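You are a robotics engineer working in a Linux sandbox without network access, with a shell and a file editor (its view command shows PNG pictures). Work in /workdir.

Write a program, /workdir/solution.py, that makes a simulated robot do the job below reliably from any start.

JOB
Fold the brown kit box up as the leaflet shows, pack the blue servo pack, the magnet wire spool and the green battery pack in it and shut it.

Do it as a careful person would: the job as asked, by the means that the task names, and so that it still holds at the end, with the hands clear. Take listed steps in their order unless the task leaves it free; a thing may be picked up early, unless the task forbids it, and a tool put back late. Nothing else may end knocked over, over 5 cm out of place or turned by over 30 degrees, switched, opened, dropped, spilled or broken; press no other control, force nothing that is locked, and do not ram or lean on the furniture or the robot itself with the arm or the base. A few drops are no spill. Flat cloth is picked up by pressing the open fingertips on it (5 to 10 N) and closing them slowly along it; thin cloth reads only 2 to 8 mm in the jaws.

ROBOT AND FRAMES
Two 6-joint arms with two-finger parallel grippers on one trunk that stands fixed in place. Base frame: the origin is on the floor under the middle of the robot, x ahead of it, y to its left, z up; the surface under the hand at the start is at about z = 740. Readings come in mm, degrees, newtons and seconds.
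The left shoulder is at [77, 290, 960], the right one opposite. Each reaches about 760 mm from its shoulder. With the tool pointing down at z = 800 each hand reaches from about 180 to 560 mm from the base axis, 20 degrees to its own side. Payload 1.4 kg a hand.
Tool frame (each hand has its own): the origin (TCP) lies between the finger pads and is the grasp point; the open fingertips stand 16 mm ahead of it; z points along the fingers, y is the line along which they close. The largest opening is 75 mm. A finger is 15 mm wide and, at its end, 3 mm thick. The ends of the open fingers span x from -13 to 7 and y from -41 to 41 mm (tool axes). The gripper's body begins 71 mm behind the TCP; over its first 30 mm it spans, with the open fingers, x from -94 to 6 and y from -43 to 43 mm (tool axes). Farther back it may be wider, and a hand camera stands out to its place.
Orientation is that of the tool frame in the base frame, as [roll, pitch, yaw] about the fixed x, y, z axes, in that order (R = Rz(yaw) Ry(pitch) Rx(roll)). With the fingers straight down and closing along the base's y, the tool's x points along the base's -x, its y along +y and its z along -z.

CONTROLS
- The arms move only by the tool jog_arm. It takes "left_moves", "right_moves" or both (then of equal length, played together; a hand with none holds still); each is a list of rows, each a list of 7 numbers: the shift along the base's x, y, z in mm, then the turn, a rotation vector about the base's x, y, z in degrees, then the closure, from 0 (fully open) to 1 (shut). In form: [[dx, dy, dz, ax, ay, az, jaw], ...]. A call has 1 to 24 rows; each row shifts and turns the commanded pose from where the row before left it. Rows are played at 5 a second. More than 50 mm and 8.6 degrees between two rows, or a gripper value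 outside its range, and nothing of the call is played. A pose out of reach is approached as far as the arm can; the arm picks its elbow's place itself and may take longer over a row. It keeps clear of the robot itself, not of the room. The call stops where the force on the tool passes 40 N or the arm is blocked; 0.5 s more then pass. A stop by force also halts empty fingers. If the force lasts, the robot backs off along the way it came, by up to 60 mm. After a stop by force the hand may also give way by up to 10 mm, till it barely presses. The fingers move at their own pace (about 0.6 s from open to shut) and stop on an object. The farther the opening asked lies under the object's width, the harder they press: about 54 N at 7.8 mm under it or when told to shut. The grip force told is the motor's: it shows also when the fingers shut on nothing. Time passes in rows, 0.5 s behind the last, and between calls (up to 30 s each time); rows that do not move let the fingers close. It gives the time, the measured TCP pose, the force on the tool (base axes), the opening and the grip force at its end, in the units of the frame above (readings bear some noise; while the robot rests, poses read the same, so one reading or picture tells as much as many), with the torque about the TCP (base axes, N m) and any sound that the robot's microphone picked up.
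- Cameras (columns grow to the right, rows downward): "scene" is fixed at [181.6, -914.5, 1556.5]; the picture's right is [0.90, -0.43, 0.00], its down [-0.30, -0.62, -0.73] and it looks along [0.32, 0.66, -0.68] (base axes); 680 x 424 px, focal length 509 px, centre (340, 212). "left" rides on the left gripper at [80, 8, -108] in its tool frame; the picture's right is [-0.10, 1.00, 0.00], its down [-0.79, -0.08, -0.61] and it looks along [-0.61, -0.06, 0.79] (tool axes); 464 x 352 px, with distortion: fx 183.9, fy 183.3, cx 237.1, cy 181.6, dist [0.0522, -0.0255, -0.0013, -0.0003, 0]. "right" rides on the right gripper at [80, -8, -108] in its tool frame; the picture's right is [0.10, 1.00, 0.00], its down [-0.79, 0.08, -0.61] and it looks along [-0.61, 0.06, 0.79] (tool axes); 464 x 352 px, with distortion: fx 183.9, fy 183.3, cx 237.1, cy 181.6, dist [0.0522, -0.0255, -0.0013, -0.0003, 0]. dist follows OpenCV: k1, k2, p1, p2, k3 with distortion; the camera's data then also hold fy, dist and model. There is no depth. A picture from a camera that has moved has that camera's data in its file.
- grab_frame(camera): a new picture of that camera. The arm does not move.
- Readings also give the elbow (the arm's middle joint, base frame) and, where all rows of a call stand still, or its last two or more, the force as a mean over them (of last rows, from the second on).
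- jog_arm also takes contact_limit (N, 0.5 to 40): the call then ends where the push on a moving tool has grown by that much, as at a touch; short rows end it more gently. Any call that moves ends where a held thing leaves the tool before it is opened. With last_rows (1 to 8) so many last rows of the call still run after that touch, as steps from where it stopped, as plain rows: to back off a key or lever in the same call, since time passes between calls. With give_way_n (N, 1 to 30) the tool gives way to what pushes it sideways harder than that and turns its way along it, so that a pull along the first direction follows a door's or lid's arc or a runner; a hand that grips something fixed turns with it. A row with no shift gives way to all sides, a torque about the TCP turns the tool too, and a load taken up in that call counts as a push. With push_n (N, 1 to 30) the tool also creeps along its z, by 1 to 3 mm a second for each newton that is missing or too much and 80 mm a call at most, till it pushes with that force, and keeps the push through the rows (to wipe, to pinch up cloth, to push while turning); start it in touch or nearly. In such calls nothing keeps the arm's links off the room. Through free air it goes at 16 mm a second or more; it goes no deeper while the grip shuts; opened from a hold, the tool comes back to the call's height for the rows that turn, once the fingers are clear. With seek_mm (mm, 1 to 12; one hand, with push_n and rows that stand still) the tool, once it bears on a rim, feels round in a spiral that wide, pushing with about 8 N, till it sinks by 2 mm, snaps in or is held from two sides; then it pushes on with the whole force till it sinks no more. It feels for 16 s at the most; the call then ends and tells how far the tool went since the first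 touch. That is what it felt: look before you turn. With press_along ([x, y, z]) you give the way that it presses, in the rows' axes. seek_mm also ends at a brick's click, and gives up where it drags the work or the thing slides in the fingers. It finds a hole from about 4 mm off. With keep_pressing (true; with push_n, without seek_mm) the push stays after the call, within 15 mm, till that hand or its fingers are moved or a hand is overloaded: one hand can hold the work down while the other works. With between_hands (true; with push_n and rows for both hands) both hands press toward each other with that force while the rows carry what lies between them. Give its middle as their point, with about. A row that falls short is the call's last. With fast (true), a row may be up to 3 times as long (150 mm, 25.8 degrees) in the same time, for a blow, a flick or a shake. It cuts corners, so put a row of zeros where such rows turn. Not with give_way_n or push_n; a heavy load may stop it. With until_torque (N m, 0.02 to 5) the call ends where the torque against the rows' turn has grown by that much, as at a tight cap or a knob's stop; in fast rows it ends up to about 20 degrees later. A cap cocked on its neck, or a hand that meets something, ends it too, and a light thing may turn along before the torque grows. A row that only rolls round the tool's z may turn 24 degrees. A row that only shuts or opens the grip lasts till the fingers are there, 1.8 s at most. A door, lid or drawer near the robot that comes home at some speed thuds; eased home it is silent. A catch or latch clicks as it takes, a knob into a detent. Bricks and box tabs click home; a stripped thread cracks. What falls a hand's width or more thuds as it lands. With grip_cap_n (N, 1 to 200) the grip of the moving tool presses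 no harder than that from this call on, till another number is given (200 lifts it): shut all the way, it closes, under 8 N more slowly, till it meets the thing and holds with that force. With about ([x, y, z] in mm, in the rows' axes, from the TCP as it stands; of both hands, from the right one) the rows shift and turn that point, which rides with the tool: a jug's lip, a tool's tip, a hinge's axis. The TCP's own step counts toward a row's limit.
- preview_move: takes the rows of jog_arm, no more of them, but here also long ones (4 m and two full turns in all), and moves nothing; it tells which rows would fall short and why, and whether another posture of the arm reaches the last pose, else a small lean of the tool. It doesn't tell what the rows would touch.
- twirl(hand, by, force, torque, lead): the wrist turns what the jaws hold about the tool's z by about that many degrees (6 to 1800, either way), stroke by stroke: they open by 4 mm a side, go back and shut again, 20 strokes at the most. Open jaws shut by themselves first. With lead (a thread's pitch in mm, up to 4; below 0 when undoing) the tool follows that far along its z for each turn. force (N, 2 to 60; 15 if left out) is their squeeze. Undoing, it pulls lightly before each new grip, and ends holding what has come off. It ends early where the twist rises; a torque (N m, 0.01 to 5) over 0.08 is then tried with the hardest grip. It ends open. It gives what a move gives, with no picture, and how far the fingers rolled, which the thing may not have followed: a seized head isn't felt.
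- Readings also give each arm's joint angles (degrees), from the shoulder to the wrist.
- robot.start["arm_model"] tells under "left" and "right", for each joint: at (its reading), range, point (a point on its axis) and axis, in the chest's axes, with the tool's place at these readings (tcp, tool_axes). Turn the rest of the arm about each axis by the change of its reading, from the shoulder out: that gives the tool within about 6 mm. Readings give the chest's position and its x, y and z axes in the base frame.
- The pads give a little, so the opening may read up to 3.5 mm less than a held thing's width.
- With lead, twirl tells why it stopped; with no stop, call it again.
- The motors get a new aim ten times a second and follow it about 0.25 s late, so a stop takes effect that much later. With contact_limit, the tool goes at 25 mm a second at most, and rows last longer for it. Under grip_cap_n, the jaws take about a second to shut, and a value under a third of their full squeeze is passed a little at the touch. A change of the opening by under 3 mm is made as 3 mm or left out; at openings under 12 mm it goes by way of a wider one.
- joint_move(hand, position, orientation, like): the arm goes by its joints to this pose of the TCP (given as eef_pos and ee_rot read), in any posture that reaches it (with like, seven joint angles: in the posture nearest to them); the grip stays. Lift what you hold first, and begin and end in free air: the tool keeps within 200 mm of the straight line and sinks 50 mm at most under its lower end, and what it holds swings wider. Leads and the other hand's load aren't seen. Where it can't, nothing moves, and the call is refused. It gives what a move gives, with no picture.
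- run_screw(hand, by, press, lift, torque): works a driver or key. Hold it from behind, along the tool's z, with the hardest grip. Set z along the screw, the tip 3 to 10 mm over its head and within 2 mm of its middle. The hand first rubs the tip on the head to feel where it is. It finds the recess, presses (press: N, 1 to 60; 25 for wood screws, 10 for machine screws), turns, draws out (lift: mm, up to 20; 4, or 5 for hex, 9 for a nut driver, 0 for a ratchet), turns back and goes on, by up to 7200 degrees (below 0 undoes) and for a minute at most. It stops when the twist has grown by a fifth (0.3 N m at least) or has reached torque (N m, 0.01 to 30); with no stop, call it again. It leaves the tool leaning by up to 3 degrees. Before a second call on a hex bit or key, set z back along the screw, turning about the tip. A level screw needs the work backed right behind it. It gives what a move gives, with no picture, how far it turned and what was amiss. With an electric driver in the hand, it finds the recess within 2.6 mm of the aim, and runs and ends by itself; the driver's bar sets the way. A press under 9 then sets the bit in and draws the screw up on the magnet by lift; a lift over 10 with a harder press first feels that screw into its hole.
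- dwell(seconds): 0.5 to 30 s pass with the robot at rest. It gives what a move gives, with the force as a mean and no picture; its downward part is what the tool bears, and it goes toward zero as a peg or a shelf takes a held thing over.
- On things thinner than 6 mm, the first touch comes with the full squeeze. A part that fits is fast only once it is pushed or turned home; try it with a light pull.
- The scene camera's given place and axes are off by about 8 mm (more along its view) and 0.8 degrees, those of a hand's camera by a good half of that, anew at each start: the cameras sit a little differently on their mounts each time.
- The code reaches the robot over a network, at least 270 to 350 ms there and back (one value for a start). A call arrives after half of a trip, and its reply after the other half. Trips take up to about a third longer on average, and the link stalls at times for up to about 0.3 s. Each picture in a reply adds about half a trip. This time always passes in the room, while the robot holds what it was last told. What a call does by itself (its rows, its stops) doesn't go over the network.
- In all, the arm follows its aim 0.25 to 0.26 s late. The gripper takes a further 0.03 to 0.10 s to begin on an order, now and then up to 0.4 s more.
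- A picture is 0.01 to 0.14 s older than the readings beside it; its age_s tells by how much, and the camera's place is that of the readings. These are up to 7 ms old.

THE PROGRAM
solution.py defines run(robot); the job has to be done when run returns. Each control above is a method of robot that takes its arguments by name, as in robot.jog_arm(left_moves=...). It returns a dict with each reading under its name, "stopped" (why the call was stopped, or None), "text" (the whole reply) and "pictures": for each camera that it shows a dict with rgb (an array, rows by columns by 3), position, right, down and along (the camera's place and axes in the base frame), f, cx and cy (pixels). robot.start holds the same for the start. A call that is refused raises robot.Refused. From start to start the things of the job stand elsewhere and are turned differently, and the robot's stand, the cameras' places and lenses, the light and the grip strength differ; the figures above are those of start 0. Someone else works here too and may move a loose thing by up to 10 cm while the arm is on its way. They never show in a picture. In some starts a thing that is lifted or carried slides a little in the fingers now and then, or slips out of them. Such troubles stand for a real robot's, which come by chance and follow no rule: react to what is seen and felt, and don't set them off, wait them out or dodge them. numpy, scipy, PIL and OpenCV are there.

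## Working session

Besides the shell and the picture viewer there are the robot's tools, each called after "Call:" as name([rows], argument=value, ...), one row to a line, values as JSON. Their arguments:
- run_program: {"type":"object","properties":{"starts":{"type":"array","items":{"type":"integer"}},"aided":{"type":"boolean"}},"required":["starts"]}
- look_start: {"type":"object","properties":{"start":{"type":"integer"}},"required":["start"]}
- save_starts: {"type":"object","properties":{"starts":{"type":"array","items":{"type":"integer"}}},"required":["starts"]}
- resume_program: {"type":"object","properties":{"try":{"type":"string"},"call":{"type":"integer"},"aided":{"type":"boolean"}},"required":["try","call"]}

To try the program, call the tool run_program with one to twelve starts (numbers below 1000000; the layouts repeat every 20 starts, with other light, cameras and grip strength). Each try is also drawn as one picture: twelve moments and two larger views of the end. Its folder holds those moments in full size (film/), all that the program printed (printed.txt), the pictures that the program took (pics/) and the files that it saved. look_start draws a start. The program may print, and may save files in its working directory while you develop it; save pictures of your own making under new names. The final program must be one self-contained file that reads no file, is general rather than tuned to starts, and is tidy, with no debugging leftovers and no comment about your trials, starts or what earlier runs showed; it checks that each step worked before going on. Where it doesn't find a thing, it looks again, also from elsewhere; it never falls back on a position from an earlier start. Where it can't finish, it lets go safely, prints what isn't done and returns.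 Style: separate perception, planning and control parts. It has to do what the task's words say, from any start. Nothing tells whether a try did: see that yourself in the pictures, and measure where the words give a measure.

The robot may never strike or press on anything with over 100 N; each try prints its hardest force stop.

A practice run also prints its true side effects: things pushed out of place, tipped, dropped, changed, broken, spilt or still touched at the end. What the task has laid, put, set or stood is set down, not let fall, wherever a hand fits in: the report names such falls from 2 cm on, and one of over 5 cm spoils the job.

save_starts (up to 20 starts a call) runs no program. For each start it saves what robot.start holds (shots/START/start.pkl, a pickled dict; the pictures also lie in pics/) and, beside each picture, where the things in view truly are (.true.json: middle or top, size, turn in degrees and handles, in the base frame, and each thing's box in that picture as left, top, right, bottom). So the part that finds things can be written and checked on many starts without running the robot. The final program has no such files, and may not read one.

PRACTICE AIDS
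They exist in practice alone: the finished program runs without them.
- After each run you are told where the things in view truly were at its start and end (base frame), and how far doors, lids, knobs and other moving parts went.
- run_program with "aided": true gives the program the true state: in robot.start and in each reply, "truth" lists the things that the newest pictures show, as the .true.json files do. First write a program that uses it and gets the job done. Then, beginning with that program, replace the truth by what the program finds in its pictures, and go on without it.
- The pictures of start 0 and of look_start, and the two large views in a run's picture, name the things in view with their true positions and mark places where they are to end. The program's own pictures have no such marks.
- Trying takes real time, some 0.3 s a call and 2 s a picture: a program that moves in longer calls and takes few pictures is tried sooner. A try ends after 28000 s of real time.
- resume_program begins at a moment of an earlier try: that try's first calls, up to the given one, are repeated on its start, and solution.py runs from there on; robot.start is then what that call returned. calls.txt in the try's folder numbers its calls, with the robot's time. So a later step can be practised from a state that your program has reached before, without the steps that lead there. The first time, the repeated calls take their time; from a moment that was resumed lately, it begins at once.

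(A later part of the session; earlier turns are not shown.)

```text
truly, parts that move: brown kit box inner wall turns from 90 (shut) to 0 (open) degrees: 0 at the start, 0 to 139.3 on the way, 92 at the end; brown kit box wall top turns from 90 (shut) to 0 (open) degrees: -0 at the start, -0.4 to 90.4 on the way, 87.1 at the end; brown kit box front wall turns from 90 (shut) to 0 (open) degrees: -0 at the start, -2.5 to 90.7 on the way, 89.4 at the end; brown kit box left front ear turns from 90 (shut) to 0 (open) degrees: -0 at the start, -30.1 to 152.8 on the way, 89.6 at the end; brown kit box right front ear turns from 90 (shut) to 0 (open) degrees: -0 at the start, -43.8 to 157.4 on the way, 89.6 at the end; brown kit box left side turns from 90 (shut) to 0 (open) degrees: -0 at the start, -0 to 149.2 on the way, 89.2 at the end; brown kit box right lid wing turns from 90 (shut) to 0 (open) degrees: 0 at the start, 0 to 171.5 on the way, 96.7 at the end; brown kit box right back ear turns from 90 (shut) to 0 (open) degrees: 0 at the start, -44.2 to 157.5 on the way, 85.7 at the end
Not done: packing the green battery pack, shutting the lid.  Cause: the part has come down on something.

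start 130: the program ran to its end; ended at 1835 s after 811 calls; force stops 0; side effects: none; picture: runs/090_start130/film.png
truly, at the start (base frame, mm): brown kit box middle [447.0, 5.0, 741.0], turned 174.0 degrees; blue servo pack middle [627.0, 34.0, 752.0], turned -22.0 degrees; brown kit box inside top [447.0, 3.0, 743.0], turned 174.0 degrees; magnet wire spool middle [649.0, -117.0, 751.0], turned -42.0 degrees; green battery pack middle [626.0, -201.0, 751.0], turned 111.0 degrees; brown kit box right front ear middle [350.0, 116.0, 741.0], turned to -0.0 degrees (shut 90.0, open 0.0); brown kit box right side middle [339.0, 16.0, 741.0], turned to -0.0 degrees (shut 90.0, open 0.0); brown kit box front wall middle [457.0, 104.0, 741.0], turned to -0.0 degrees (shut 90.0, open 0.0); brown kit box wall top middle [460.0, 131.0, 741.0], turned to -0.0 degrees (shut 90.0, open 0.0); brown kit box right lid wing middle [328.0, -180.0, 741.0], turned to 0.0 degrees (shut 90.0, open 0.0); brown kit box inner wall middle [463.0, 159.0, 741.0], turned to 0.0 degrees (shut 90.0, open 0.0); brown kit box right back ear middle [328.0, -82.0, 741.0], turned to 0.0 degrees (shut 90.0, open 0.0); red t-shirt middle [395.0, 302.0, 775.0], its own corners (two of the hem, then the upper outer ends) [[349.0, 296.0, 743.0], [390.0, 289.0, 741.0], [441.0, 230.0, 741.0], [375.0, 404.0, 741.0]], the middle of its top edge [448.0, 316.0, 747.0], 20% lying open; brown kit box lid middle [426.0, -187.0, 741.0], turned to 0.0 degrees (shut 90.0, open 0.0); brown kit box back wall middle [436.0, -94.0, 741.0], turned to -0.0 degrees (shut 90.0, open 0.0); brown kit box lid flap middle [417.0, -276.0, 741.0], turned to 0.0 degrees (shut 90.0, open 0.0)
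truly, at the end (base frame, mm): brown kit box middle [354.0, 87.0, 741.0], turned 178.0 degrees; blue servo pack middle [330.0, 66.0, 755.0], turned -20.0 degrees; brown kit box inside top [354.0, 86.0, 743.0], turned 178.0 degrees; magnet wire spool middle [387.0, 91.0, 754.0], turned -60.0 degrees; green battery pack middle [323.0, 112.0, 754.0], turned -6.0 degrees; red t-shirt middle [395.0, 303.0, 775.0], its own corners (two of the hem, then the upper outer ends) [[349.0, 296.0, 743.0], [390.0, 289.0, 741.0], [445.0, 234.0, 741.0], [375.0, 404.0, 741.0]], the middle of its top edge [448.0, 316.0, 747.0], 20% lying open; brown kit box wall top middle [357.0, 159.0, 791.0], turned to 83.4 degrees (shut 90.0, open 0.0); brown kit box front wall middle [357.0, 162.0, 766.0], turned to 89.5 degrees (shut 90.0, open 0.0); brown kit box inner wall middle [357.0, 155.0, 767.0], turned to 95.7 degrees (shut 90.0, open 0.0); folded blue t-shirt middle [449.0, -469.0, 771.0], turned -90.0 degrees; folded blue t-shirt middle [450.0, -459.0, 750.0], turned -92.0 degrees; brown kit box right side middle [271.0, 90.0, 766.0], turned to 91.6 degrees (shut 90.0, open 0.0); brown kit box left side middle [438.0, 85.0, 766.0], turned to 91.6 degrees (shut 90.0, open 0.0); brown kit box lid middle [351.0, -31.0, 842.0], turned to 44.7 degrees (shut 90.0, open 0.0); brown kit box lid flap middle [351.0, -19.0, 917.0], turned to 79.1 degrees (shut 90.0, open 0.0); brown kit box right lid wing middle [274.0, -11.0, 847.0], turned to 98.3 degrees (shut 90.0, open 0.0)
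truly, parts that move: brown kit box right front ear turns from 90 (shut) to 0 (open) degrees: -0 at the start, -27.4 to 157.1 on the way, 89.6 at the end; brown kit box right side turns from 90 (shut) to 0 (open) degrees: -0 at the start, -0 to 148.3 on the way, 91.6 at the end; brown kit box front wall turns from 90 (shut) to 0 (open) degrees: -0 at the start, -2.2 to 90.6 on the way, 89.5 at the end; brown kit box wall top turns from 90 (shut) to 0 (open) degrees: -0 at the start, -0 to 89.8 on the way, 83.4 at the end; brown kit box right lid wing turns from 90 (shut) to 0 (open) degrees: 0 at the start, -0.4 to 171.4 on the way, 98.3 at the end; brown kit box inner wall turns from 90 (shut) to 0 (open) degrees: 0 at the start, 0 to 135.8 on the way, 95.7 at the end; brown kit box right back ear turns from 90 (shut) to 0 (open) degrees: 0 at the start, -27.8 to 155.9 on the way, 87.9 at the end; brown kit box lid turns from 90 (shut) to 0 (open) degrees: 0 at the start, -0.2 to 92.9 on the way, 44.7 at the end
Not done: shutting the lid.  Cause: the lid doesn't stay shut.

start 132: the program ran to its end; ended at 1153 s after 481 calls; force stops 1, the hardest at 40 N; side effects: none; picture: runs/090_start132/film.png
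truly, at the start (base frame, mm): brown kit box middle [298.0, 78.0, 741.0], turned -145.0 degrees; blue servo pack middle [551.0, 172.0, 752.0], turned 88.0 degrees; brown kit box inside top [299.0, 77.0, 743.0], turned -145.0 degrees; magnet wire spool middle [535.0, 24.0, 751.0], turned -67.0 degrees; green battery pack middle [553.0, -116.0, 751.0], turned 123.0 degrees; brown kit box front wall middle [241.0, 160.0, 741.0], turned to -0.0 degrees (shut 90.0, open 0.0); brown kit box left front ear middle [330.0, 223.0, 741.0], turned to -0.0 degrees (shut 90.0, open 0.0); brown kit box left side middle [387.0, 140.0, 741.0], turned to -0.0 degrees (shut 90.0, open 0.0); brown kit box wall top middle [225.0, 182.0, 741.0], turned to -0.0 degrees (shut 90.0, open 0.0); brown kit box inner wall middle [210.0, 205.0, 741.0], turned to 0.0 degrees (shut 90.0, open 0.0); brown kit box right back ear middle [265.0, -65.0, 741.0], turned to 0.0 degrees (shut 90.0, open 0.0); brown kit box back wall middle [355.0, -3.0, 741.0], turned to -0.0 degrees (shut 90.0, open 0.0); brown kit box right front ear middle [152.0, 98.0, 741.0], turned to -0.0 degrees (shut 90.0, open 0.0); brown kit box right side middle [209.0, 16.0, 741.0], turned to -0.0 degrees (shut 90.0, open 0.0); brown kit box right lid wing middle [330.0, -139.0, 741.0], turned to 0.0 degrees (shut 90.0, open 0.0); brown kit box left back ear middle [443.0, 59.0, 741.0], turned to 0.0 degrees (shut 90.0, open 0.0)
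truly, at the end (base frame, mm): brown kit box middle [328.0, 50.0, 741.0], turned -157.0 degrees; blue servo pack middle [311.0, 11.0, 755.0], turned 22.0 degrees; brown kit box inside top [328.0, 48.0, 743.0], turned -157.0 degrees; magnet wire spool middle [357.0, 66.0, 754.0], turned -27.0 degrees; folded blue t-shirt middle [346.0, -350.0, 771.0], turned -89.0 degrees; red t-shirt middle [295.0, 402.0, 775.0], its own corners (two of the hem, then the upper outer ends) [[250.0, 396.0, 743.0], [290.0, 389.0, 741.0], [341.0, 329.0, 741.0], [275.0, 503.0, 741.0]], the middle of its top edge [349.0, 416.0, 747.0], 20% lying open; folded blue t-shirt middle [349.0, -346.0, 750.0], turned -91.0 degrees; brown kit box wall top middle [300.0, 116.0, 791.0], turned to 87.1 degrees (shut 90.0, open 0.0); brown kit box front wall middle [298.0, 119.0, 766.0], turned to 89.4 degrees (shut 90.0, open 0.0); brown kit box inner wall middle [301.0, 112.0, 767.0], turned to 92.1 degrees (shut 90.0, open 0.0); brown kit box lid flap middle [303.0, 108.0, 764.0], turned to 84.9 degrees (shut 90.0, open 0.0); blue tray middle [279.0, -570.0, 757.0], turned -90.0 degrees; green t-shirt middle [553.0, 414.0, 775.0], its own corners (two of the hem, then the upper outer ends) [[598.0, 420.0, 743.0], [558.0, 427.0, 741.0], [507.0, 487.0, 741.0], [573.0, 313.0, 741.0]], the middle of its top edge [499.0, 400.0, 747.0], 20% lying open; brown kit box left side middle [405.0, 83.0, 766.0], turned to 89.9 degrees (shut 90.0, open 0.0); brown kit box left lid wing middle [401.0, 76.0, 769.0], turned to 95.3 degrees (shut 90.0, open 0.0); brown kit box lid middle [330.0, 43.0, 787.0], turned to 94.8 degrees (shut 90.0, open 0.0)
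truly, parts that move: brown kit box front wall turns from 90 (shut) to 0 (open) degrees: -0 at the start, -2.9 to 90.6 on the way, 89.4 at the end; brown kit box left front ear turns from 90 (shut) to 0 (open) degrees: -0 at the start, -26.5 to 153.6 on the way, 89.6 at the end; brown kit box left side turns from 90 (shut) to 0 (open) degrees: -0 at the start, -0 to 148.1 on the way, 89.9 at the end; brown kit box wall top turns from 90 (shut) to 0 (open) degrees: -0 at the start, -0.5 to 87.9 on the way, 87.1 at the end; brown kit box inner wall turns from 90 (shut) to 0 (open) degrees: 0 at the start, 0 to 130.9 on the way, 92.1 at the end; brown kit box right back ear turns from 90 (shut) to 0 (open) degrees: 0 at the start, -25.5 to 157.5 on the way, 89.6 at the end; brown kit box back wall turns from 90 (shut) to 0 (open) degrees: -0 at the start, -0.9 to 90.5 on the way, 87.6 at the end; brown kit box right front ear turns from 90 (shut) to 0 (open) degrees: -0 at the start, -25.3 to 157.1 on the way, 89.6 at the end

start 135: the program ran to its end; ended at 1132 s after 477 calls; force stops 0; side effects: none; picture: runs/090_start135/film.png
truly, at the start (base frame, mm): brown kit box middle [370.0, 62.0, 741.0], turned -179.0 degrees; blue servo pack middle [599.0, 109.0, 752.0], turned 80.0 degrees; brown kit box inside top [370.0, 60.0, 743.0], turned -179.0 degrees; magnet wire spool middle [598.0, -19.0, 751.0], turned 16.0 degrees; green battery pack middle [564.0, -114.0, 751.0], turned -117.0 degrees; brown kit box right lid wing middle [276.0, -137.0, 741.0], turned to 0.0 degrees (shut 90.0, open 0.0); brown kit box lid middle [374.0, -132.0, 741.0], turned to 0.0 degrees (shut 90.0, open 0.0); brown kit box right back ear middle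 [264.0, -39.0, 741.0], turned to 0.0 degrees (shut 90.0, open 0.0); brown kit box back wall middle [372.0, -38.0, 741.0], turned to -0.0 degrees (shut 90.0, open 0.0); brown kit box right front ear middle [259.0, 160.0, 741.0], turned to -0.0 degrees (shut 90.0, open 0.0); brown kit box lid flap middle [376.0, -221.0, 741.0], turned to 0.0 degrees (shut 90.0, open 0.0); brown kit box front wall middle [368.0, 161.0, 741.0], turned to -0.0 degrees (shut 90.0, open 0.0); brown kit box wall top middle [367.0, 189.0, 741.0], turned to -0.0 degrees (shut 90.0, open 0.0); brown kit box inner wall middle [367.0, 216.0, 741.0], turned to 0.0 degrees (shut 90.0, open 0.0); brown kit box right side middle [261.0, 59.0, 741.0], turned to -0.0 degrees (shut 90.0, open 0.0); brown kit box left lid wing middle [472.0, -133.0, 741.0], turned to 0.0 degrees (shut 90.0, open 0.0)
truly, at the end (base frame, mm): brown kit box middle [333.0, -96.0, 741.0], turned 172.0 degrees; blue servo pack middle [298.0, -117.0, 755.0], turned 172.0 degrees; magnet wire spool middle [373.0, -106.0, 754.0], turned 35.0 degrees; green battery pack middle [303.0, -61.0, 754.0], turned 174.0 degrees; red t-shirt middle [345.0, 402.0, 775.0], its own corners (two of the hem, then the upper outer ends) [[299.0, 396.0, 743.0], [340.0, 389.0, 741.0], [391.0, 330.0, 741.0], [325.0, 504.0, 741.0]], the middle of its top edge [398.0, 416.0, 747.0], 20% lying open; folded blue t-shirt middle [396.0, -350.0, 771.0], turned -89.0 degrees; folded blue t-shirt middle [399.0, -345.0, 750.0], turned -91.0 degrees; brown kit box back wall middle [322.0, -171.0, 766.0], turned to 87.6 degrees (shut 90.0, open 0.0); brown kit box left back ear middle [378.0, -175.0, 766.0], turned to 89.7 degrees (shut 90.0, open 0.0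); brown kit box lid middle [331.0, -103.0, 787.0], turned to 95.0 degrees (shut 90.0, open 0.0); blue tray middle [329.0, -570.0, 757.0], turned -90.0 degrees; brown kit box right lid wing middle [255.0, -90.0, 769.0], turned to 96.5 degrees (shut 90.0, open 0.0); brown kit box right side middle [249.0, -84.0, 766.0], turned to 89.8 degrees (shut 90.0, open 0.0); brown kit box left lid wing middle [409.0, -112.0, 769.0], turned to 94.0 degrees (shut 90.0, open 0.0); brown kit box left side middle [416.0, -108.0, 766.0], turned to 89.7 degrees (shut 90.0, open 0.0); brown kit box wall top middle [343.0, -25.0, 791.0], turned to 83.3 degrees (shut 90.0, open 0.0)
truly, parts that move: brown kit box right lid wing turns from 90 (shut) to 0 (open) degrees: 0 at the start, 0 to 172 on the way, 96.5 at the end; brown kit box lid turns from 90 (shut) to 0 (open) degrees: 0 at the start, -0.4 to 95 on the way, 95 at the end; brown kit box right back ear turns from 90 (shut) to 0 (open) degrees: 0 at the start, -70.8 to 156.9 on the way, 89.4 at the end; brown kit box back wall turns from 90 (shut) to 0 (open) degrees: -0 at the start, -1.1 to 90.5 on the way, 87.6 at the end; brown kit box right front ear turns from 90 (shut) to 0 (open) degrees: -0 at the start, -70.8 to 158.2 on the way, 89.6 at the end; brown kit box lid flap turns from 90 (shut) to 0 (open) degrees: 0 at the start, 0 to 113.1 on the way, 86.6 at the end; brown kit box front wall turns from 90 (shut) to 0 (open) degrees: -0 at the start, -1.9 to 90.7 on the way, 89.4 at the end; brown kit box wall top turns from 90 (shut) to 0 (open) degrees: -0 at the start, -2.6 to 86.4 on the way, 83.3 at the end

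start 138: the program ran to its end; ended at 720 s after 273 calls; force stops 0; side effects: none; picture: runs/090_start138/film.png
truly, at the start (base frame, mm): brown kit box middle [295.0, -95.0, 741.0], turned -161.0 degrees; blue servo pack middle [525.0, -1.0, 752.0], turned -90.0 degrees; brown kit box inside top [296.0, -97.0, 743.0], turned -161.0 degrees; magnet wire spool middle [513.0, -101.0, 751.0], turned 90.0 degrees; green battery pack middle [550.0, -216.0, 751.0], turned 132.0 degrees; brown kit box lid middle [358.0, -278.0, 741.0], turned to 0.0 degrees (shut 90.0, open 0.0); brown kit box back wall middle [328.0, -189.0, 741.0], turned to -0.0 degrees (shut 90.0, open 0.0); brown kit box right lid wing middle [267.0, -313.0, 741.0], turned to 0.0 degrees (shut 90.0, open 0.0); brown kit box right back ear middle [225.0, -224.0, 741.0], turned to 0.0 degrees (shut 90.0, open 0.0); brown kit box lid flap middle [388.0, -363.0, 741.0], turned to 0.0 degrees (shut 90.0, open 0.0); brown kit box left lid wing middle [452.0, -249.0, 741.0], turned to 0.0 degrees (shut 90.0, open 0.0); brown kit box left back ear middle [430.0, -153.0, 741.0], turned to 0.0 degrees (shut 90.0, open 0.0); brown kit box inner wall middle [245.0, 51.0, 741.0], turned to 0.0 degrees (shut 90.0, open 0.0); brown kit box wall top middle [254.0, 25.0, 741.0], turned to -0.0 degrees (shut 90.0, open 0.0); brown kit box right side middle [193.0, -131.0, 741.0], turned to -0.0 degrees (shut 90.0, open 0.0); brown kit box front wall middle [263.0, -2.0, 741.0], turned to -0.0 degrees (shut 90.0, open 0.0)
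truly, at the end (base frame, mm): brown kit box middle [360.0, -64.0, 741.0], turned 163.0 degrees; blue servo pack middle [526.0, -2.0, 752.0], turned -92.0 degrees; brown kit box inside top [359.0, -65.0, 743.0], turned 163.0 degrees; magnet wire spool middle [580.0, -114.0, 751.0], turned 90.0 degrees; green battery pack middle [550.0, -216.0, 751.0], turned 132.0 degrees; red t-shirt middle [295.0, 251.0, 775.0], its own corners (two of the hem, then the upper outer ends) [[250.0, 246.0, 743.0], [290.0, 239.0, 741.0], [342.0, 180.0, 741.0], [275.0, 353.0, 741.0]], the middle of its top edge [349.0, 266.0, 747.0], 20% lying open; brown kit box lid flap middle [275.0, -333.0, 742.0], turned to 0.0 degrees (shut 90.0, open 0.0); brown kit box lid middle [302.0, -248.0, 742.0], turned to -0.3 degrees (shut 90.0, open 0.0); brown kit box left lid wing middle [394.0, -281.0, 742.0], turned to 0.2 degrees (shut 90.0, open 0.0); folded blue t-shirt middle [346.0, -501.0, 771.0], turned -88.0 degrees; brown kit box right lid wing middle [207.0, -222.0, 742.0], turned to 0.2 degrees (shut 90.0, open 0.0); folded blue t-shirt middle [349.0, -498.0, 750.0], turned -91.0 degrees; brown kit box left back ear middle [394.0, -153.0, 769.0], turned to 82.6 degrees (shut 90.0, open 0.0); brown kit box back wall middle [330.0, -158.0, 742.0], turned to 0.2 degrees (shut 90.0, open 0.0); brown kit box right back ear middle [282.0, -116.0, 768.0], turned to 85.2 degrees (shut 90.0, open 0.0); green t-shirt middle [553.0, 264.0, 775.0], its own corners (two of the hem, then the upper outer ends) [[598.0, 270.0, 743.0], [558.0, 277.0, 741.0], [507.0, 337.0, 741.0], [573.0, 163.0, 741.0]], the middle of its top edge [499.0, 250.0, 747.0], 20% lying open
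truly, parts that move: brown kit box lid turns from 90 (shut) to 0 (open) degrees: 0 at the start, -0.3 to 1.8 on the way, -0.3 at the end; brown kit box back wall turns from 90 (shut) to 0 (open) degrees: -0 at the start, -0.9 to 0.5 on the way, 0.2 at the end; brown kit box right lid wing turns from 90 (shut) to 0 (open) degrees: 0 at the start, 0 to 0.3 on the way, 0.2 at the end; brown kit box right back ear turns from 90 (shut) to 0 (open) degrees: 0 at the start, -30.9 to 157.3 on the way, 85.2 at the end; brown kit box lid flap turns from 90 (shut) to 0 (open) degrees: 0 at the start, 0 to 0.1 on the way, 0 at the end; brown kit box left lid wing turns from 90 (shut) to 0 (open) degrees: 0 at the start, 0 to 0.2 on the way, 0.2 at the end; brown kit box left back ear turns from 90 (shut) to 0 (open) degrees: 0 at the start, -32.8 to 149.9 on the way, 82.6 at the end; brown kit box inner wall turns from 90 (shut) to 0 (open) degrees: 0 at the start, -0.8 to 7.3 on the way, 1.3 at the end
Not done: rolling the front wall over, folding the lid's flap and wings, raising the back wall, packing the blue servo pack, packing the magnet wire spool, packing the green battery pack, shutting the lid.  Cause: the front wall's tabs are not in their slots.

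start 139: the program ran to its end; ended at 1171 s after 489 calls; force stops 1, the hardest at 40 N; side effects: none; picture: runs/090_start139/film.png
truly, at the start (base frame, mm): brown kit box middle [361.0, 141.0, 741.0], turned -161.0 degrees; blue servo pack middle [616.0, 181.0, 752.0], turned 58.0 degrees; brown kit box inside top [362.0, 140.0, 743.0], turned -161.0 degrees; magnet wire spool middle [566.0, 88.0, 751.0], turned 81.0 degrees; green battery pack middle [576.0, 8.0, 751.0], turned -69.0 degrees; brown kit box right lid wing middle [331.0, -76.0, 741.0], turned to 0.0 degrees (shut 90.0, open 0.0); brown kit box right back ear middle [290.0, 13.0, 741.0], turned to 0.0 degrees (shut 90.0, open 0.0); brown kit box lid middle [423.0, -42.0, 741.0], turned to 0.0 degrees (shut 90.0, open 0.0); brown kit box right side middle [258.0, 106.0, 741.0], turned to -0.0 degrees (shut 90.0, open 0.0); brown kit box back wall middle [393.0, 47.0, 741.0], turned to -0.0 degrees (shut 90.0, open 0.0); brown kit box right front ear middle [226.0, 201.0, 741.0], turned to -0.0 degrees (shut 90.0, open 0.0); brown kit box front wall middle [329.0, 235.0, 741.0], turned to -0.0 degrees (shut 90.0, open 0.0); brown kit box wall top middle [320.0, 261.0, 741.0], turned to -0.0 degrees (shut 90.0, open 0.0); brown kit box inner wall middle [311.0, 287.0, 741.0], turned to 0.0 degrees (shut 90.0, open 0.0); brown kit box lid flap middle [452.0, -126.0, 741.0], turned to 0.0 degrees (shut 90.0, open 0.0); brown kit box left front ear middle [431.0, 271.0, 741.0], turned to -0.0 degrees (shut 90.0, open 0.0)
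truly, at the end (base frame, mm): brown kit box middle [304.0, -42.0, 741.0], turned 177.0 degrees; blue servo pack middle [270.0, -71.0, 755.0], turned 175.0 degrees; brown kit box inside top [304.0, -44.0, 743.0], turned 177.0 degrees; magnet wire spool middle [330.0, -43.0, 754.0], turned 106.0 degrees; green battery pack middle [269.0, -14.0, 754.0], turned -3.0 degrees; folded blue t-shirt middle [393.0, -305.0, 771.0], turned -85.0 degrees; red t-shirt middle [345.0, 452.0, 775.0], its own corners (two of the hem, then the upper outer ends) [[300.0, 446.0, 743.0], [340.0, 439.0, 741.0], [391.0, 379.0, 741.0], [325.0, 553.0, 741.0]], the middle of its top edge [399.0, 466.0, 747.0], 20% lying open; folded blue t-shirt middle [398.0, -300.0, 750.0], turned -88.0 degrees; blue tray middle [329.0, -520.0, 757.0], turned -90.0 degrees; brown kit box back wall middle [300.0, -118.0, 766.0], turned to 87.6 degrees (shut 90.0, open 0.0); brown kit box left back ear middle [356.0, -117.0, 766.0], turned to 89.5 degrees (shut 90.0, open 0.0); brown kit box right back ear middle [244.0, -110.0, 766.0], turned to 89.8 degrees (shut 90.0, open 0.0); brown kit box lid middle [304.0, -49.0, 787.0], turned to 94.9 degrees (shut 90.0, open 0.0); brown kit box left lid wing middle [381.0, -51.0, 769.0], turned to 95.5 degrees (shut 90.0, open 0.0); yellow tray middle [532.0, -520.0, 755.0], turned -90.0 degrees; brown kit box wall top middle [308.0, 29.0, 791.0], turned to 76.2 degrees (shut 90.0, open 0.0)
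truly, parts that move: brown kit box right lid wing turns from 90 (shut) to 0 (open) degrees: 0 at the start, 0 to 165.4 on the way, 92.7 at the end; brown kit box right back ear turns from 90 (shut) to 0 (open) degrees: 0 at the start, -27.8 to 157.2 on the way, 89.8 at the end; brown kit box lid turns from 90 (shut) to 0 (open) degrees: 0 at the start, -0.3 to 94.9 on the way, 94.9 at the end; brown kit box right side turns from 90 (shut) to 0 (open) degrees: -0 at the start, -0 to 148.6 on the way, 89.7 at the end; brown kit box back wall turns from 90 (shut) to 0 (open) degrees: -0 at the start, -2.3 to 90.5 on the way, 87.6 at the end; brown kit box right front ear turns from 90 (shut) to 0 (open) degrees: -0 at the start, -27.7 to 157.1 on the way, 89.6 at the end; brown kit box front wall turns from 90 (shut) to 0 (open) degrees: -0 at the start, -0.2 to 90.7 on the way, 89.6 at the end; brown kit box wall top turns from 90 (shut) to 0 (open) degrees: -0 at the start, -4.9 to 80.5 on the way, 76.2 at the end

start 129: the program ran to its end; ended at 1155 s after 475 calls; force stops 0; side effects: none; picture: runs/090_start129/film.png
truly, at the start (base frame, mm): brown kit box middle [501.0, 121.0, 741.0], turned 166.0 degrees; blue servo pack middle [664.0, 133.0, 752.0], turned 77.0 degrees; brown kit box inside top [501.0, 119.0, 743.0], turned 166.0 degrees; magnet wire spool middle [665.0, 46.0, 751.0], turned 168.0 degrees; green battery pack middle [646.0, -105.0, 751.0], turned 130.0 degrees; brown kit box right front ear middle [420.0, 244.0, 741.0], turned to -0.0 degrees (shut 90.0, open 0.0); brown kit box right side middle [396.0, 147.0, 741.0], turned to -0.0 degrees (shut 90.0, open 0.0); red t-shirt middle [395.0, 402.0, 775.0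], its own corners (two of the hem, then the upper outer ends) [[349.0, 396.0, 743.0], [390.0, 389.0, 741.0], [441.0, 330.0, 741.0], [375.0, 504.0, 741.0]], the middle of its top edge [448.0, 416.0, 747.0], 20% lying open; brown kit box right back ear middle [372.0, 51.0, 741.0], turned to 0.0 degrees (shut 90.0, open 0.0); brown kit box right lid wing middle [359.0, -46.0, 741.0], turned to 0.0 degrees (shut 90.0, open 0.0); brown kit box front wall middle [525.0, 217.0, 741.0], turned to -0.0 degrees (shut 90.0, open 0.0); brown kit box wall top middle [532.0, 244.0, 741.0], turned to -0.0 degrees (shut 90.0, open 0.0); brown kit box inner wall middle [538.0, 271.0, 741.0], turned to 0.0 degrees (shut 90.0, open 0.0); brown kit box lid flap middle [434.0, -154.0, 741.0], turned to 0.0 degrees (shut 90.0, open 0.0); brown kit box back wall middle [478.0, 25.0, 741.0], turned to -0.0 degrees (shut 90.0, open 0.0); brown kit box lid middle [455.0, -67.0, 741.0], turned to 0.0 degrees (shut 90.0, open 0.0)
truly, at the end (base frame, mm): magnet wire spool middle [386.0, -91.0, 754.0], turned 81.0 degrees; green battery pack middle [317.0, -70.0, 754.0], turned 179.0 degrees; red t-shirt middle [395.0, 402.0, 775.0], its own corners (two of the hem, then the upper outer ends) [[349.0, 396.0, 743.0], [390.0, 389.0, 741.0], [441.0, 330.0, 741.0], [375.0, 504.0, 741.0]], the middle of its top edge [448.0, 416.0, 747.0], 20% lying open; folded blue t-shirt middle [446.0, -357.0, 771.0], turned -91.0 degrees; folded blue t-shirt middle [449.0, -346.0, 750.0], turned -91.0 degrees; brown kit box back wall middle [349.0, -174.0, 766.0], turned to 87.6 degrees (shut 90.0, open 0.0); brown kit box lid middle [350.0, -105.0, 788.0], turned to 94.8 degrees (shut 90.0, open 0.0); brown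 kit box right lid wing middle [271.0, -102.0, 769.0], turned to 92.9 degrees (shut 90.0, open 0.0); brown kit box right side middle [266.0, -97.0, 766.0], turned to 90.0 degrees (shut 90.0, open 0.0); blue tray middle [379.0, -570.0, 757.0], turned -90.0 degrees; brown kit box left side middle [433.0, -100.0, 766.0], turned to 90.3 degrees (shut 90.0, open 0.0); brown kit box wall top middle [351.0, -27.0, 791.0], turned to 83.9 degrees (shut 90.0, open 0.0); brown kit box inner wall middle [351.0, -31.0, 767.0], turned to 95.2 degrees (shut 90.0, open 0.0); brown kit box front wall middle [351.0, -24.0, 766.0], turned to 89.4 degrees (shut 90.0, open 0.0); green t-shirt middle [653.0, 415.0, 775.0], its own corners (two of the hem, then the upper outer ends) [[698.0, 420.0, 743.0], [657.0, 427.0, 741.0], [607.0, 487.0, 741.0], [673.0, 313.0, 741.0]], the middle of its top edge [599.0, 401.0, 747.0], 20% lying open; yellow tray middle [582.0, -570.0, 755.0], turned -90.0 degrees
truly, parts that move: brown kit box right front ear turns from 90 (shut) to 0 (open) degrees: -0 at the start, -28.4 to 157.7 on the way, 89.6 at the end; brown kit box right side turns from 90 (shut) to 0 (open) degrees: -0 at the start, -0 to 148.9 on the way, 90 at the end; brown kit box right back ear turns from 90 (shut) to 0 (open) degrees: 0 at the start, -28.7 to 157 on the way, 89.4 at the end; brown kit box right lid wing turns from 90 (shut) to 0 (open) degrees: 0 at the start, 0 to 165.4 on the way, 92.9 at the end; brown kit box front wall turns from 90 (shut) to 0 (open) degrees: -0 at the start, -0.8 to 90.7 on the way, 89.4 at the end; brown kit box wall top turns from 90 (shut) to 0 (open) degrees: -0 at the start, -0.5 to 89.4 on the way, 83.9 at the end; brown kit box inner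 wall turns from 90 (shut) to 0 (open) degrees: 0 at the start, 0 to 138.3 on the way, 95.2 at the end; brown kit box lid flap turns from 90 (shut) to 0 (open) degrees: 0 at the start, 0 to 117.1 on the way, 84.9 at the end

start 133: the program ran to its end; ended at 1239 s after 506 calls; force stops 0; side effects: none; picture: runs/090_start133/film.png
truly, at the start (base frame, mm): brown kit box middle [409.0, 85.0, 741.0], turned 178.0 degrees; blue servo pack middle [617.0, 92.0, 752.0], turned 72.0 degrees; brown kit box inside top [409.0, 84.0, 743.0], turned 178.0 degrees; magnet wire spool middle [667.0, -18.0, 751.0], turned 49.0 degrees; green battery pack middle [644.0, -118.0, 751.0], turned -139.0 degrees; brown kit box right lid wing middle [305.0, -107.0, 741.0], turned to 0.0 degrees (shut 90.0, open 0.0); brown kit box right front ear middle [304.0, 190.0, 741.0], turned to -0.0 degrees (shut 90.0, open 0.0); brown kit box front wall middle [413.0, 185.0, 741.0], turned to -0.0 degrees (shut 90.0, open 0.0); brown kit box wall top middle [414.0, 213.0, 741.0], turned to -0.0 degrees (shut 90.0, open 0.0); brown kit box inner wall middle [415.0, 240.0, 741.0], turned to 0.0 degrees (shut 90.0, open 0.0); brown kit box lid middle [403.0, -108.0, 741.0], turned to 0.0 degrees (shut 90.0, open 0.0); brown kit box right side middle [301.0, 89.0, 741.0], turned to -0.0 degrees (shut 90.0, open 0.0); brown kit box lid flap middle [400.0, -197.0, 741.0], turned to 0.0 degrees (shut 90.0, open 0.0); brown kit box right back ear middle [298.0, -10.0, 741.0], turned to 0.0 degrees (shut 90.0, open 0.0); brown kit box back wall middle [406.0, -14.0, 741.0], turned to -0.0 degrees (shut 90.0, open 0.0); brown kit box left front ear middle [521.0, 182.0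, 741.0], turned to -0.0 degrees (shut 90.0, open 0.0)
truly, at the end (base frame, mm): brown kit box middle [375.0, -72.0, 741.0], turned -176.0 degrees; blue servo pack middle [345.0, -102.0, 755.0], turned -176.0 degrees; brown kit box inside top [375.0, -74.0, 743.0], turned -176.0 degrees; magnet wire spool middle [405.0, -74.0, 754.0], turned 31.0 degrees; green battery pack middle [340.0, -52.0, 754.0], turned -178.0 degrees; red t-shirt middle [395.0, 401.0, 775.0], its own corners (two of the hem, then the upper outer ends) [[350.0, 396.0, 743.0], [390.0, 389.0, 741.0], [441.0, 329.0, 741.0], [375.0, 503.0, 741.0]], the middle of its top edge [449.0, 416.0, 747.0], 20% lying open; folded blue t-shirt middle [446.0, -352.0, 771.0], turned -89.0 degrees; folded blue t-shirt middle [449.0, -346.0, 750.0], turned -91.0 degrees; brown kit box right back ear middle [324.0, -147.0, 766.0], turned to 89.5 degrees (shut 90.0, open 0.0); brown kit box back wall middle [381.0, -147.0, 766.0], turned to 88.7 degrees (shut 90.0, open 0.0); brown kit box left back ear middle [437.0, -140.0, 766.0], turned to 89.5 degrees (shut 90.0, open 0.0); brown kit box right lid wing middle [299.0, -81.0, 769.0], turned to 97.1 degrees (shut 90.0, open 0.0); blue tray middle [379.0, -570.0, 757.0], turned -90.0 degrees; brown kit box right side middle [291.0, -78.0, 766.0], turned to 89.6 degrees (shut 90.0, open 0.0); brown kit box lid middle [376.0, -78.0, 787.0], turned to 93.8 degrees (shut 90.0, open 0.0); brown kit box left lid wing middle [453.0, -71.0, 769.0], turned to 95.3 degrees (shut 90.0, open 0.0)
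truly, parts that move: brown kit box right lid wing turns from 90 (shut) to 0 (open) degrees: 0 at the start, 0 to 171.8 on the way, 97.1 at the end; brown kit box right front ear turns from 90 (shut) to 0 (open) degrees: -0 at the start, -25.9 to 156.4 on the way, 89.6 at the end; brown kit box front wall turns from 90 (shut) to 0 (open) degrees: -0 at the start, -0.8 to 90.7 on the way, 89.6 at the end; brown kit box wall top turns from 90 (shut) to 0 (open) degrees: -0 at the start, -2.9 to 80.6 on the way, 75.4 at the end; brown kit box inner wall turns from 90 (shut) to 0 (open) degrees: 0 at the start, 0 to 130.6 on the way, 103.5 at the end; brown kit box lid turns from 90 (shut) to 0 (open) degrees: 0 at the start, -0.4 to 93.8 on the way, 93.8 at the end; brown kit box right side turns from 90 (shut) to 0 (open) degrees: -0 at the start, -0 to 147.9 on the way, 89.6 at the end; brown kit box lid flap turns from 90 (shut) to 0 (open) degrees: 0 at the start, 0 to 114 on the way, 87.3 at the end
```

```bash
cd /workdir && cp solution.py old/solution_090.py && rm -rf old/src_c24a && cp -r src old/src_c24a && for s in 123 138 128 130; do echo == $s; ls runs/090_start$s; ls runs/090_start$s/pics | wc -l; cat runs/090_start$s/printed.txt; done; sed -n 150,400p runs/090_start123/calls.txt | cut -c1-60 | paste - - - - | cut -c1-220
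```

```text
== 123
calls.txt
film
film.png
pics
printed.txt
solution.py
176
Not done: rolling the front wall over, folding the lid's flap and wings, raising the back wall, packing the blue servo pack, packing the magnet wire spool, packing the green battery pack, shutting the lid.  Cause: the front wall's tabs are not in their slots.
== 138
calls.txt
film
film.png
pics
printed.txt
solution.py
172
Not done: rolling the front wall over, folding the lid's flap and wings, raising the back wall, packing the blue servo pack, packing the magnet wire spool, packing the green battery pack, shutting the lid.  Cause: the front wall's tabs are not in their slots.
== 128
calls.txt
film
film.png
pics
printed.txt
solution.py
272
Not done: packing the green battery pack, shutting the lid.  Cause: the part has come down on something.
== 130
calls.txt
film
film.png
pics
printed.txt
solution.py
380
Not done: shutting the lid.  Cause: the lid doesn't stay shut.
150 378.7 s jog_arm	151 379.1 s grab_frame	152 381.9 s jog_arm	153 384.8 s jog_arm
154 388.7 s jog_arm	155 389.1 s grab_frame	156 391.6 s jog_arm	157 397.1 s jog_arm
158 397.4 s grab_frame	159 400.8 s jog_arm	160 406.5 s jog_arm	161 409.8 s jog_arm
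162 412.1 s jog_arm	163 412.5 s grab_frame	164 415.4 s jog_arm	165 415.8 s grab_frame
166 419.7 s jog_arm	167 425.4 s jog_arm	168 426.5 s jog_arm	169 428.8 s jog_arm
170 429.1 s grab_frame	171 434.2 s jog_arm	172 434.6 s grab_frame	173 437.9 s jog_arm
174 443.6 s jog_arm	175 447.1 s jog_arm	176 449.5 s jog_arm	177 449.9 s grab_frame
178 453.7 s jog_arm	179 454.0 s grab_frame	180 459.1 s jog_arm	181 464.6 s jog_arm
182 465.0 s grab_frame	183 469.0 s jog_arm	184 469.3 s grab_frame	185 472.3 s jog_arm
186 473.6 s jog_arm	187 475.0 s jog_arm	188 476.2 s jog_arm	189 477.5 s jog_arm
190 478.8 s jog_arm	191 480.1 s jog_arm	192 481.4 s jog_arm	193 482.7 s jog_arm
194 484.0 s jog_arm	195 486.5 s jog_arm	196 486.9 s grab_frame	197 490.0 s jog_arm
198 490.4 s grab_frame	199 493.1 s jog_arm	200 494.4 s jog_arm	201 495.7 s jog_arm
202 497.0 s jog_arm	203 498.3 s jog_arm	204 499.6 s jog_arm	205 500.8 s jog_arm
206 502.2 s jog_arm	207 503.5 s jog_arm	208 504.7 s jog_arm	209 507.3 s jog_arm
210 507.7 s grab_frame	211 510.7 s jog_arm	212 511.1 s grab_frame	213 513.9 s jog_arm
214 515.3 s jog_arm	215 516.6 s jog_arm	216 517.9 s jog_arm	217 519.2 s jog_arm
218 520.5 s jog_arm	219 521.8 s jog_arm	220 523.0 s jog_arm	221 524.3 s jog_arm
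222 525.6 s jog_arm	223 528.1 s jog_arm	224 528.5 s grab_frame	225 531.6 s jog_arm
226 532.0 s grab_frame	227 534.7 s jog_arm	228 536.1 s jog_arm	229 537.4 s jog_arm
230 538.7 s jog_arm	231 540.0 s jog_arm	232 541.3 s jog_arm	233 542.6 s jog_arm
234 543.9 s jog_arm	235 545.2 s jog_arm	236 546.5 s jog_arm	237 549.1 s jog_arm
238 549.4 s grab_frame	239 552.7 s jog_arm	240 553.0 s grab_frame	241 555.8 s jog_arm
242 557.1 s jog_arm	243 558.5 s jog_arm	244 559.7 s jog_arm	245 561.2 s jog_arm
246 562.5 s jog_arm	247 563.8 s jog_arm	248 565.2 s jog_arm	249 566.6 s jog_arm
250 567.8 s jog_arm	251 570.3 s jog_arm	252 570.7 s grab_frame	253 573.7 s jog_arm
254 574.1 s grab_frame	255 577.0 s jog_arm	256 578.3 s jog_arm	257 579.6 s jog_arm
258 580.9 s jog_arm	259 582.1 s jog_arm	260 583.4 s jog_arm	261 584.7 s jog_arm
262 586.0 s jog_arm	263 587.3 s jog_arm	264 588.7 s jog_arm	265 591.2 s jog_arm
266 591.7 s grab_frame	267 594.7 s jog_arm	268 595.1 s grab_frame	269 597.9 s jog_arm
270 599.2 s jog_arm	271 600.6 s jog_arm	272 601.9 s jog_arm	273 603.1 s jog_arm
274 604.4 s jog_arm	275 605.7 s jog_arm	276 607.0 s jog_arm	277 608.3 s jog_arm
278 609.6 s jog_arm	279 612.2 s jog_arm	280 612.7 s grab_frame	281 615.9 s jog_arm
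282 616.4 s grab_frame	283 619.2 s jog_arm	284 620.5 s jog_arm	285 621.8 s jog_arm
286 623.2 s jog_arm	287 624.6 s jog_arm	288 625.9 s jog_arm	289 627.2 s jog_arm
290 628.5 s jog_arm	291 629.9 s jog_arm	292 631.2 s jog_arm	293 633.7 s jog_arm
294 634.0 s grab_frame	295 639.4 s jog_arm	296 639.8 s grab_frame	297 645.2 s jog_arm
298 645.6 s grab_frame	299 649.3 s jog_arm	300 650.6 s jog_arm	301 652.0 s jog_arm
302 653.2 s jog_arm	303 654.5 s jog_arm	304 655.8 s jog_arm	305 657.1 s jog_arm
306 658.5 s jog_arm	307 659.8 s jog_arm	308 661.1 s jog_arm	309 663.6 s jog_arm
310 663.9 s grab_frame	311 667.2 s jog_arm	312 667.6 s grab_frame	313 670.6 s jog_arm
314 671.9 s jog_arm	315 673.1 s jog_arm	316 674.5 s jog_arm	317 675.8 s jog_arm
318 677.1 s jog_arm	319 678.4 s jog_arm	320 679.7 s jog_arm	321 681.2 s jog_arm
322 682.5 s jog_arm	323 685.0 s jog_arm	324 685.4 s grab_frame	325 688.9 s jog_arm
326 689.2 s grab_frame	327 692.1 s jog_arm	328 693.5 s jog_arm	329 694.8 s jog_arm
330 696.1 s jog_arm	331 697.4 s jog_arm	332 698.6 s jog_arm	333 699.9 s jog_arm
334 701.2 s jog_arm	335 702.5 s jog_arm	336 703.9 s jog_arm	337 706.4 s jog_arm
338 706.9 s grab_frame	339 710.3 s jog_arm	340 710.7 s grab_frame	341 713.7 s jog_arm
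342 715.0 s jog_arm	343 716.3 s jog_arm	344 717.5 s jog_arm	345 718.8 s jog_arm
346 720.2 s jog_arm	347 721.4 s jog_arm	348 722.9 s jog_arm	349 724.2 s jog_arm
350 725.5 s jog_arm	351 728.0 s jog_arm	352 728.4 s grab_frame	353 731.6 s jog_arm
354 732.1 s grab_frame	355 734.9 s jog_arm	356 736.2 s jog_arm	357 737.5 s jog_arm
358 738.8 s jog_arm	359 740.1 s jog_arm	360 741.4 s jog_arm	361 742.7 s jog_arm
362 744.0 s jog_arm	363 745.3 s jog_arm	364 746.7 s jog_arm	365 749.2 s jog_arm
366 749.5 s grab_frame	367 752.9 s jog_arm	368 753.4 s grab_frame	369 756.1 s jog_arm
370 757.4 s jog_arm	371 758.7 s jog_arm	372 760.0 s jog_arm	373 761.3 s jog_arm
374 762.5 s jog_arm	375 763.8 s jog_arm	376 765.1 s jog_arm	377 766.4 s jog_arm
378 767.8 s jog_arm	379 770.2 s jog_arm	380 770.7 s grab_frame	381 773.8 s jog_arm
382 774.2 s grab_frame	383 777.1 s jog_arm	384 778.4 s jog_arm	385 779.7 s jog_arm
386 781.0 s jog_arm	387 782.3 s jog_arm	388 783.6 s jog_arm	389 784.9 s jog_arm
390 786.2 s jog_arm	391 787.6 s jog_arm	392 788.9 s jog_arm	393 791.4 s jog_arm
394 791.8 s grab_frame	395 796.3 s jog_arm	396 796.8 s grab_frame	397 799.8 s jog_arm
398 802.6 s jog_arm	399 806.1 s jog_arm	400 809.0 s jog_arm	
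```

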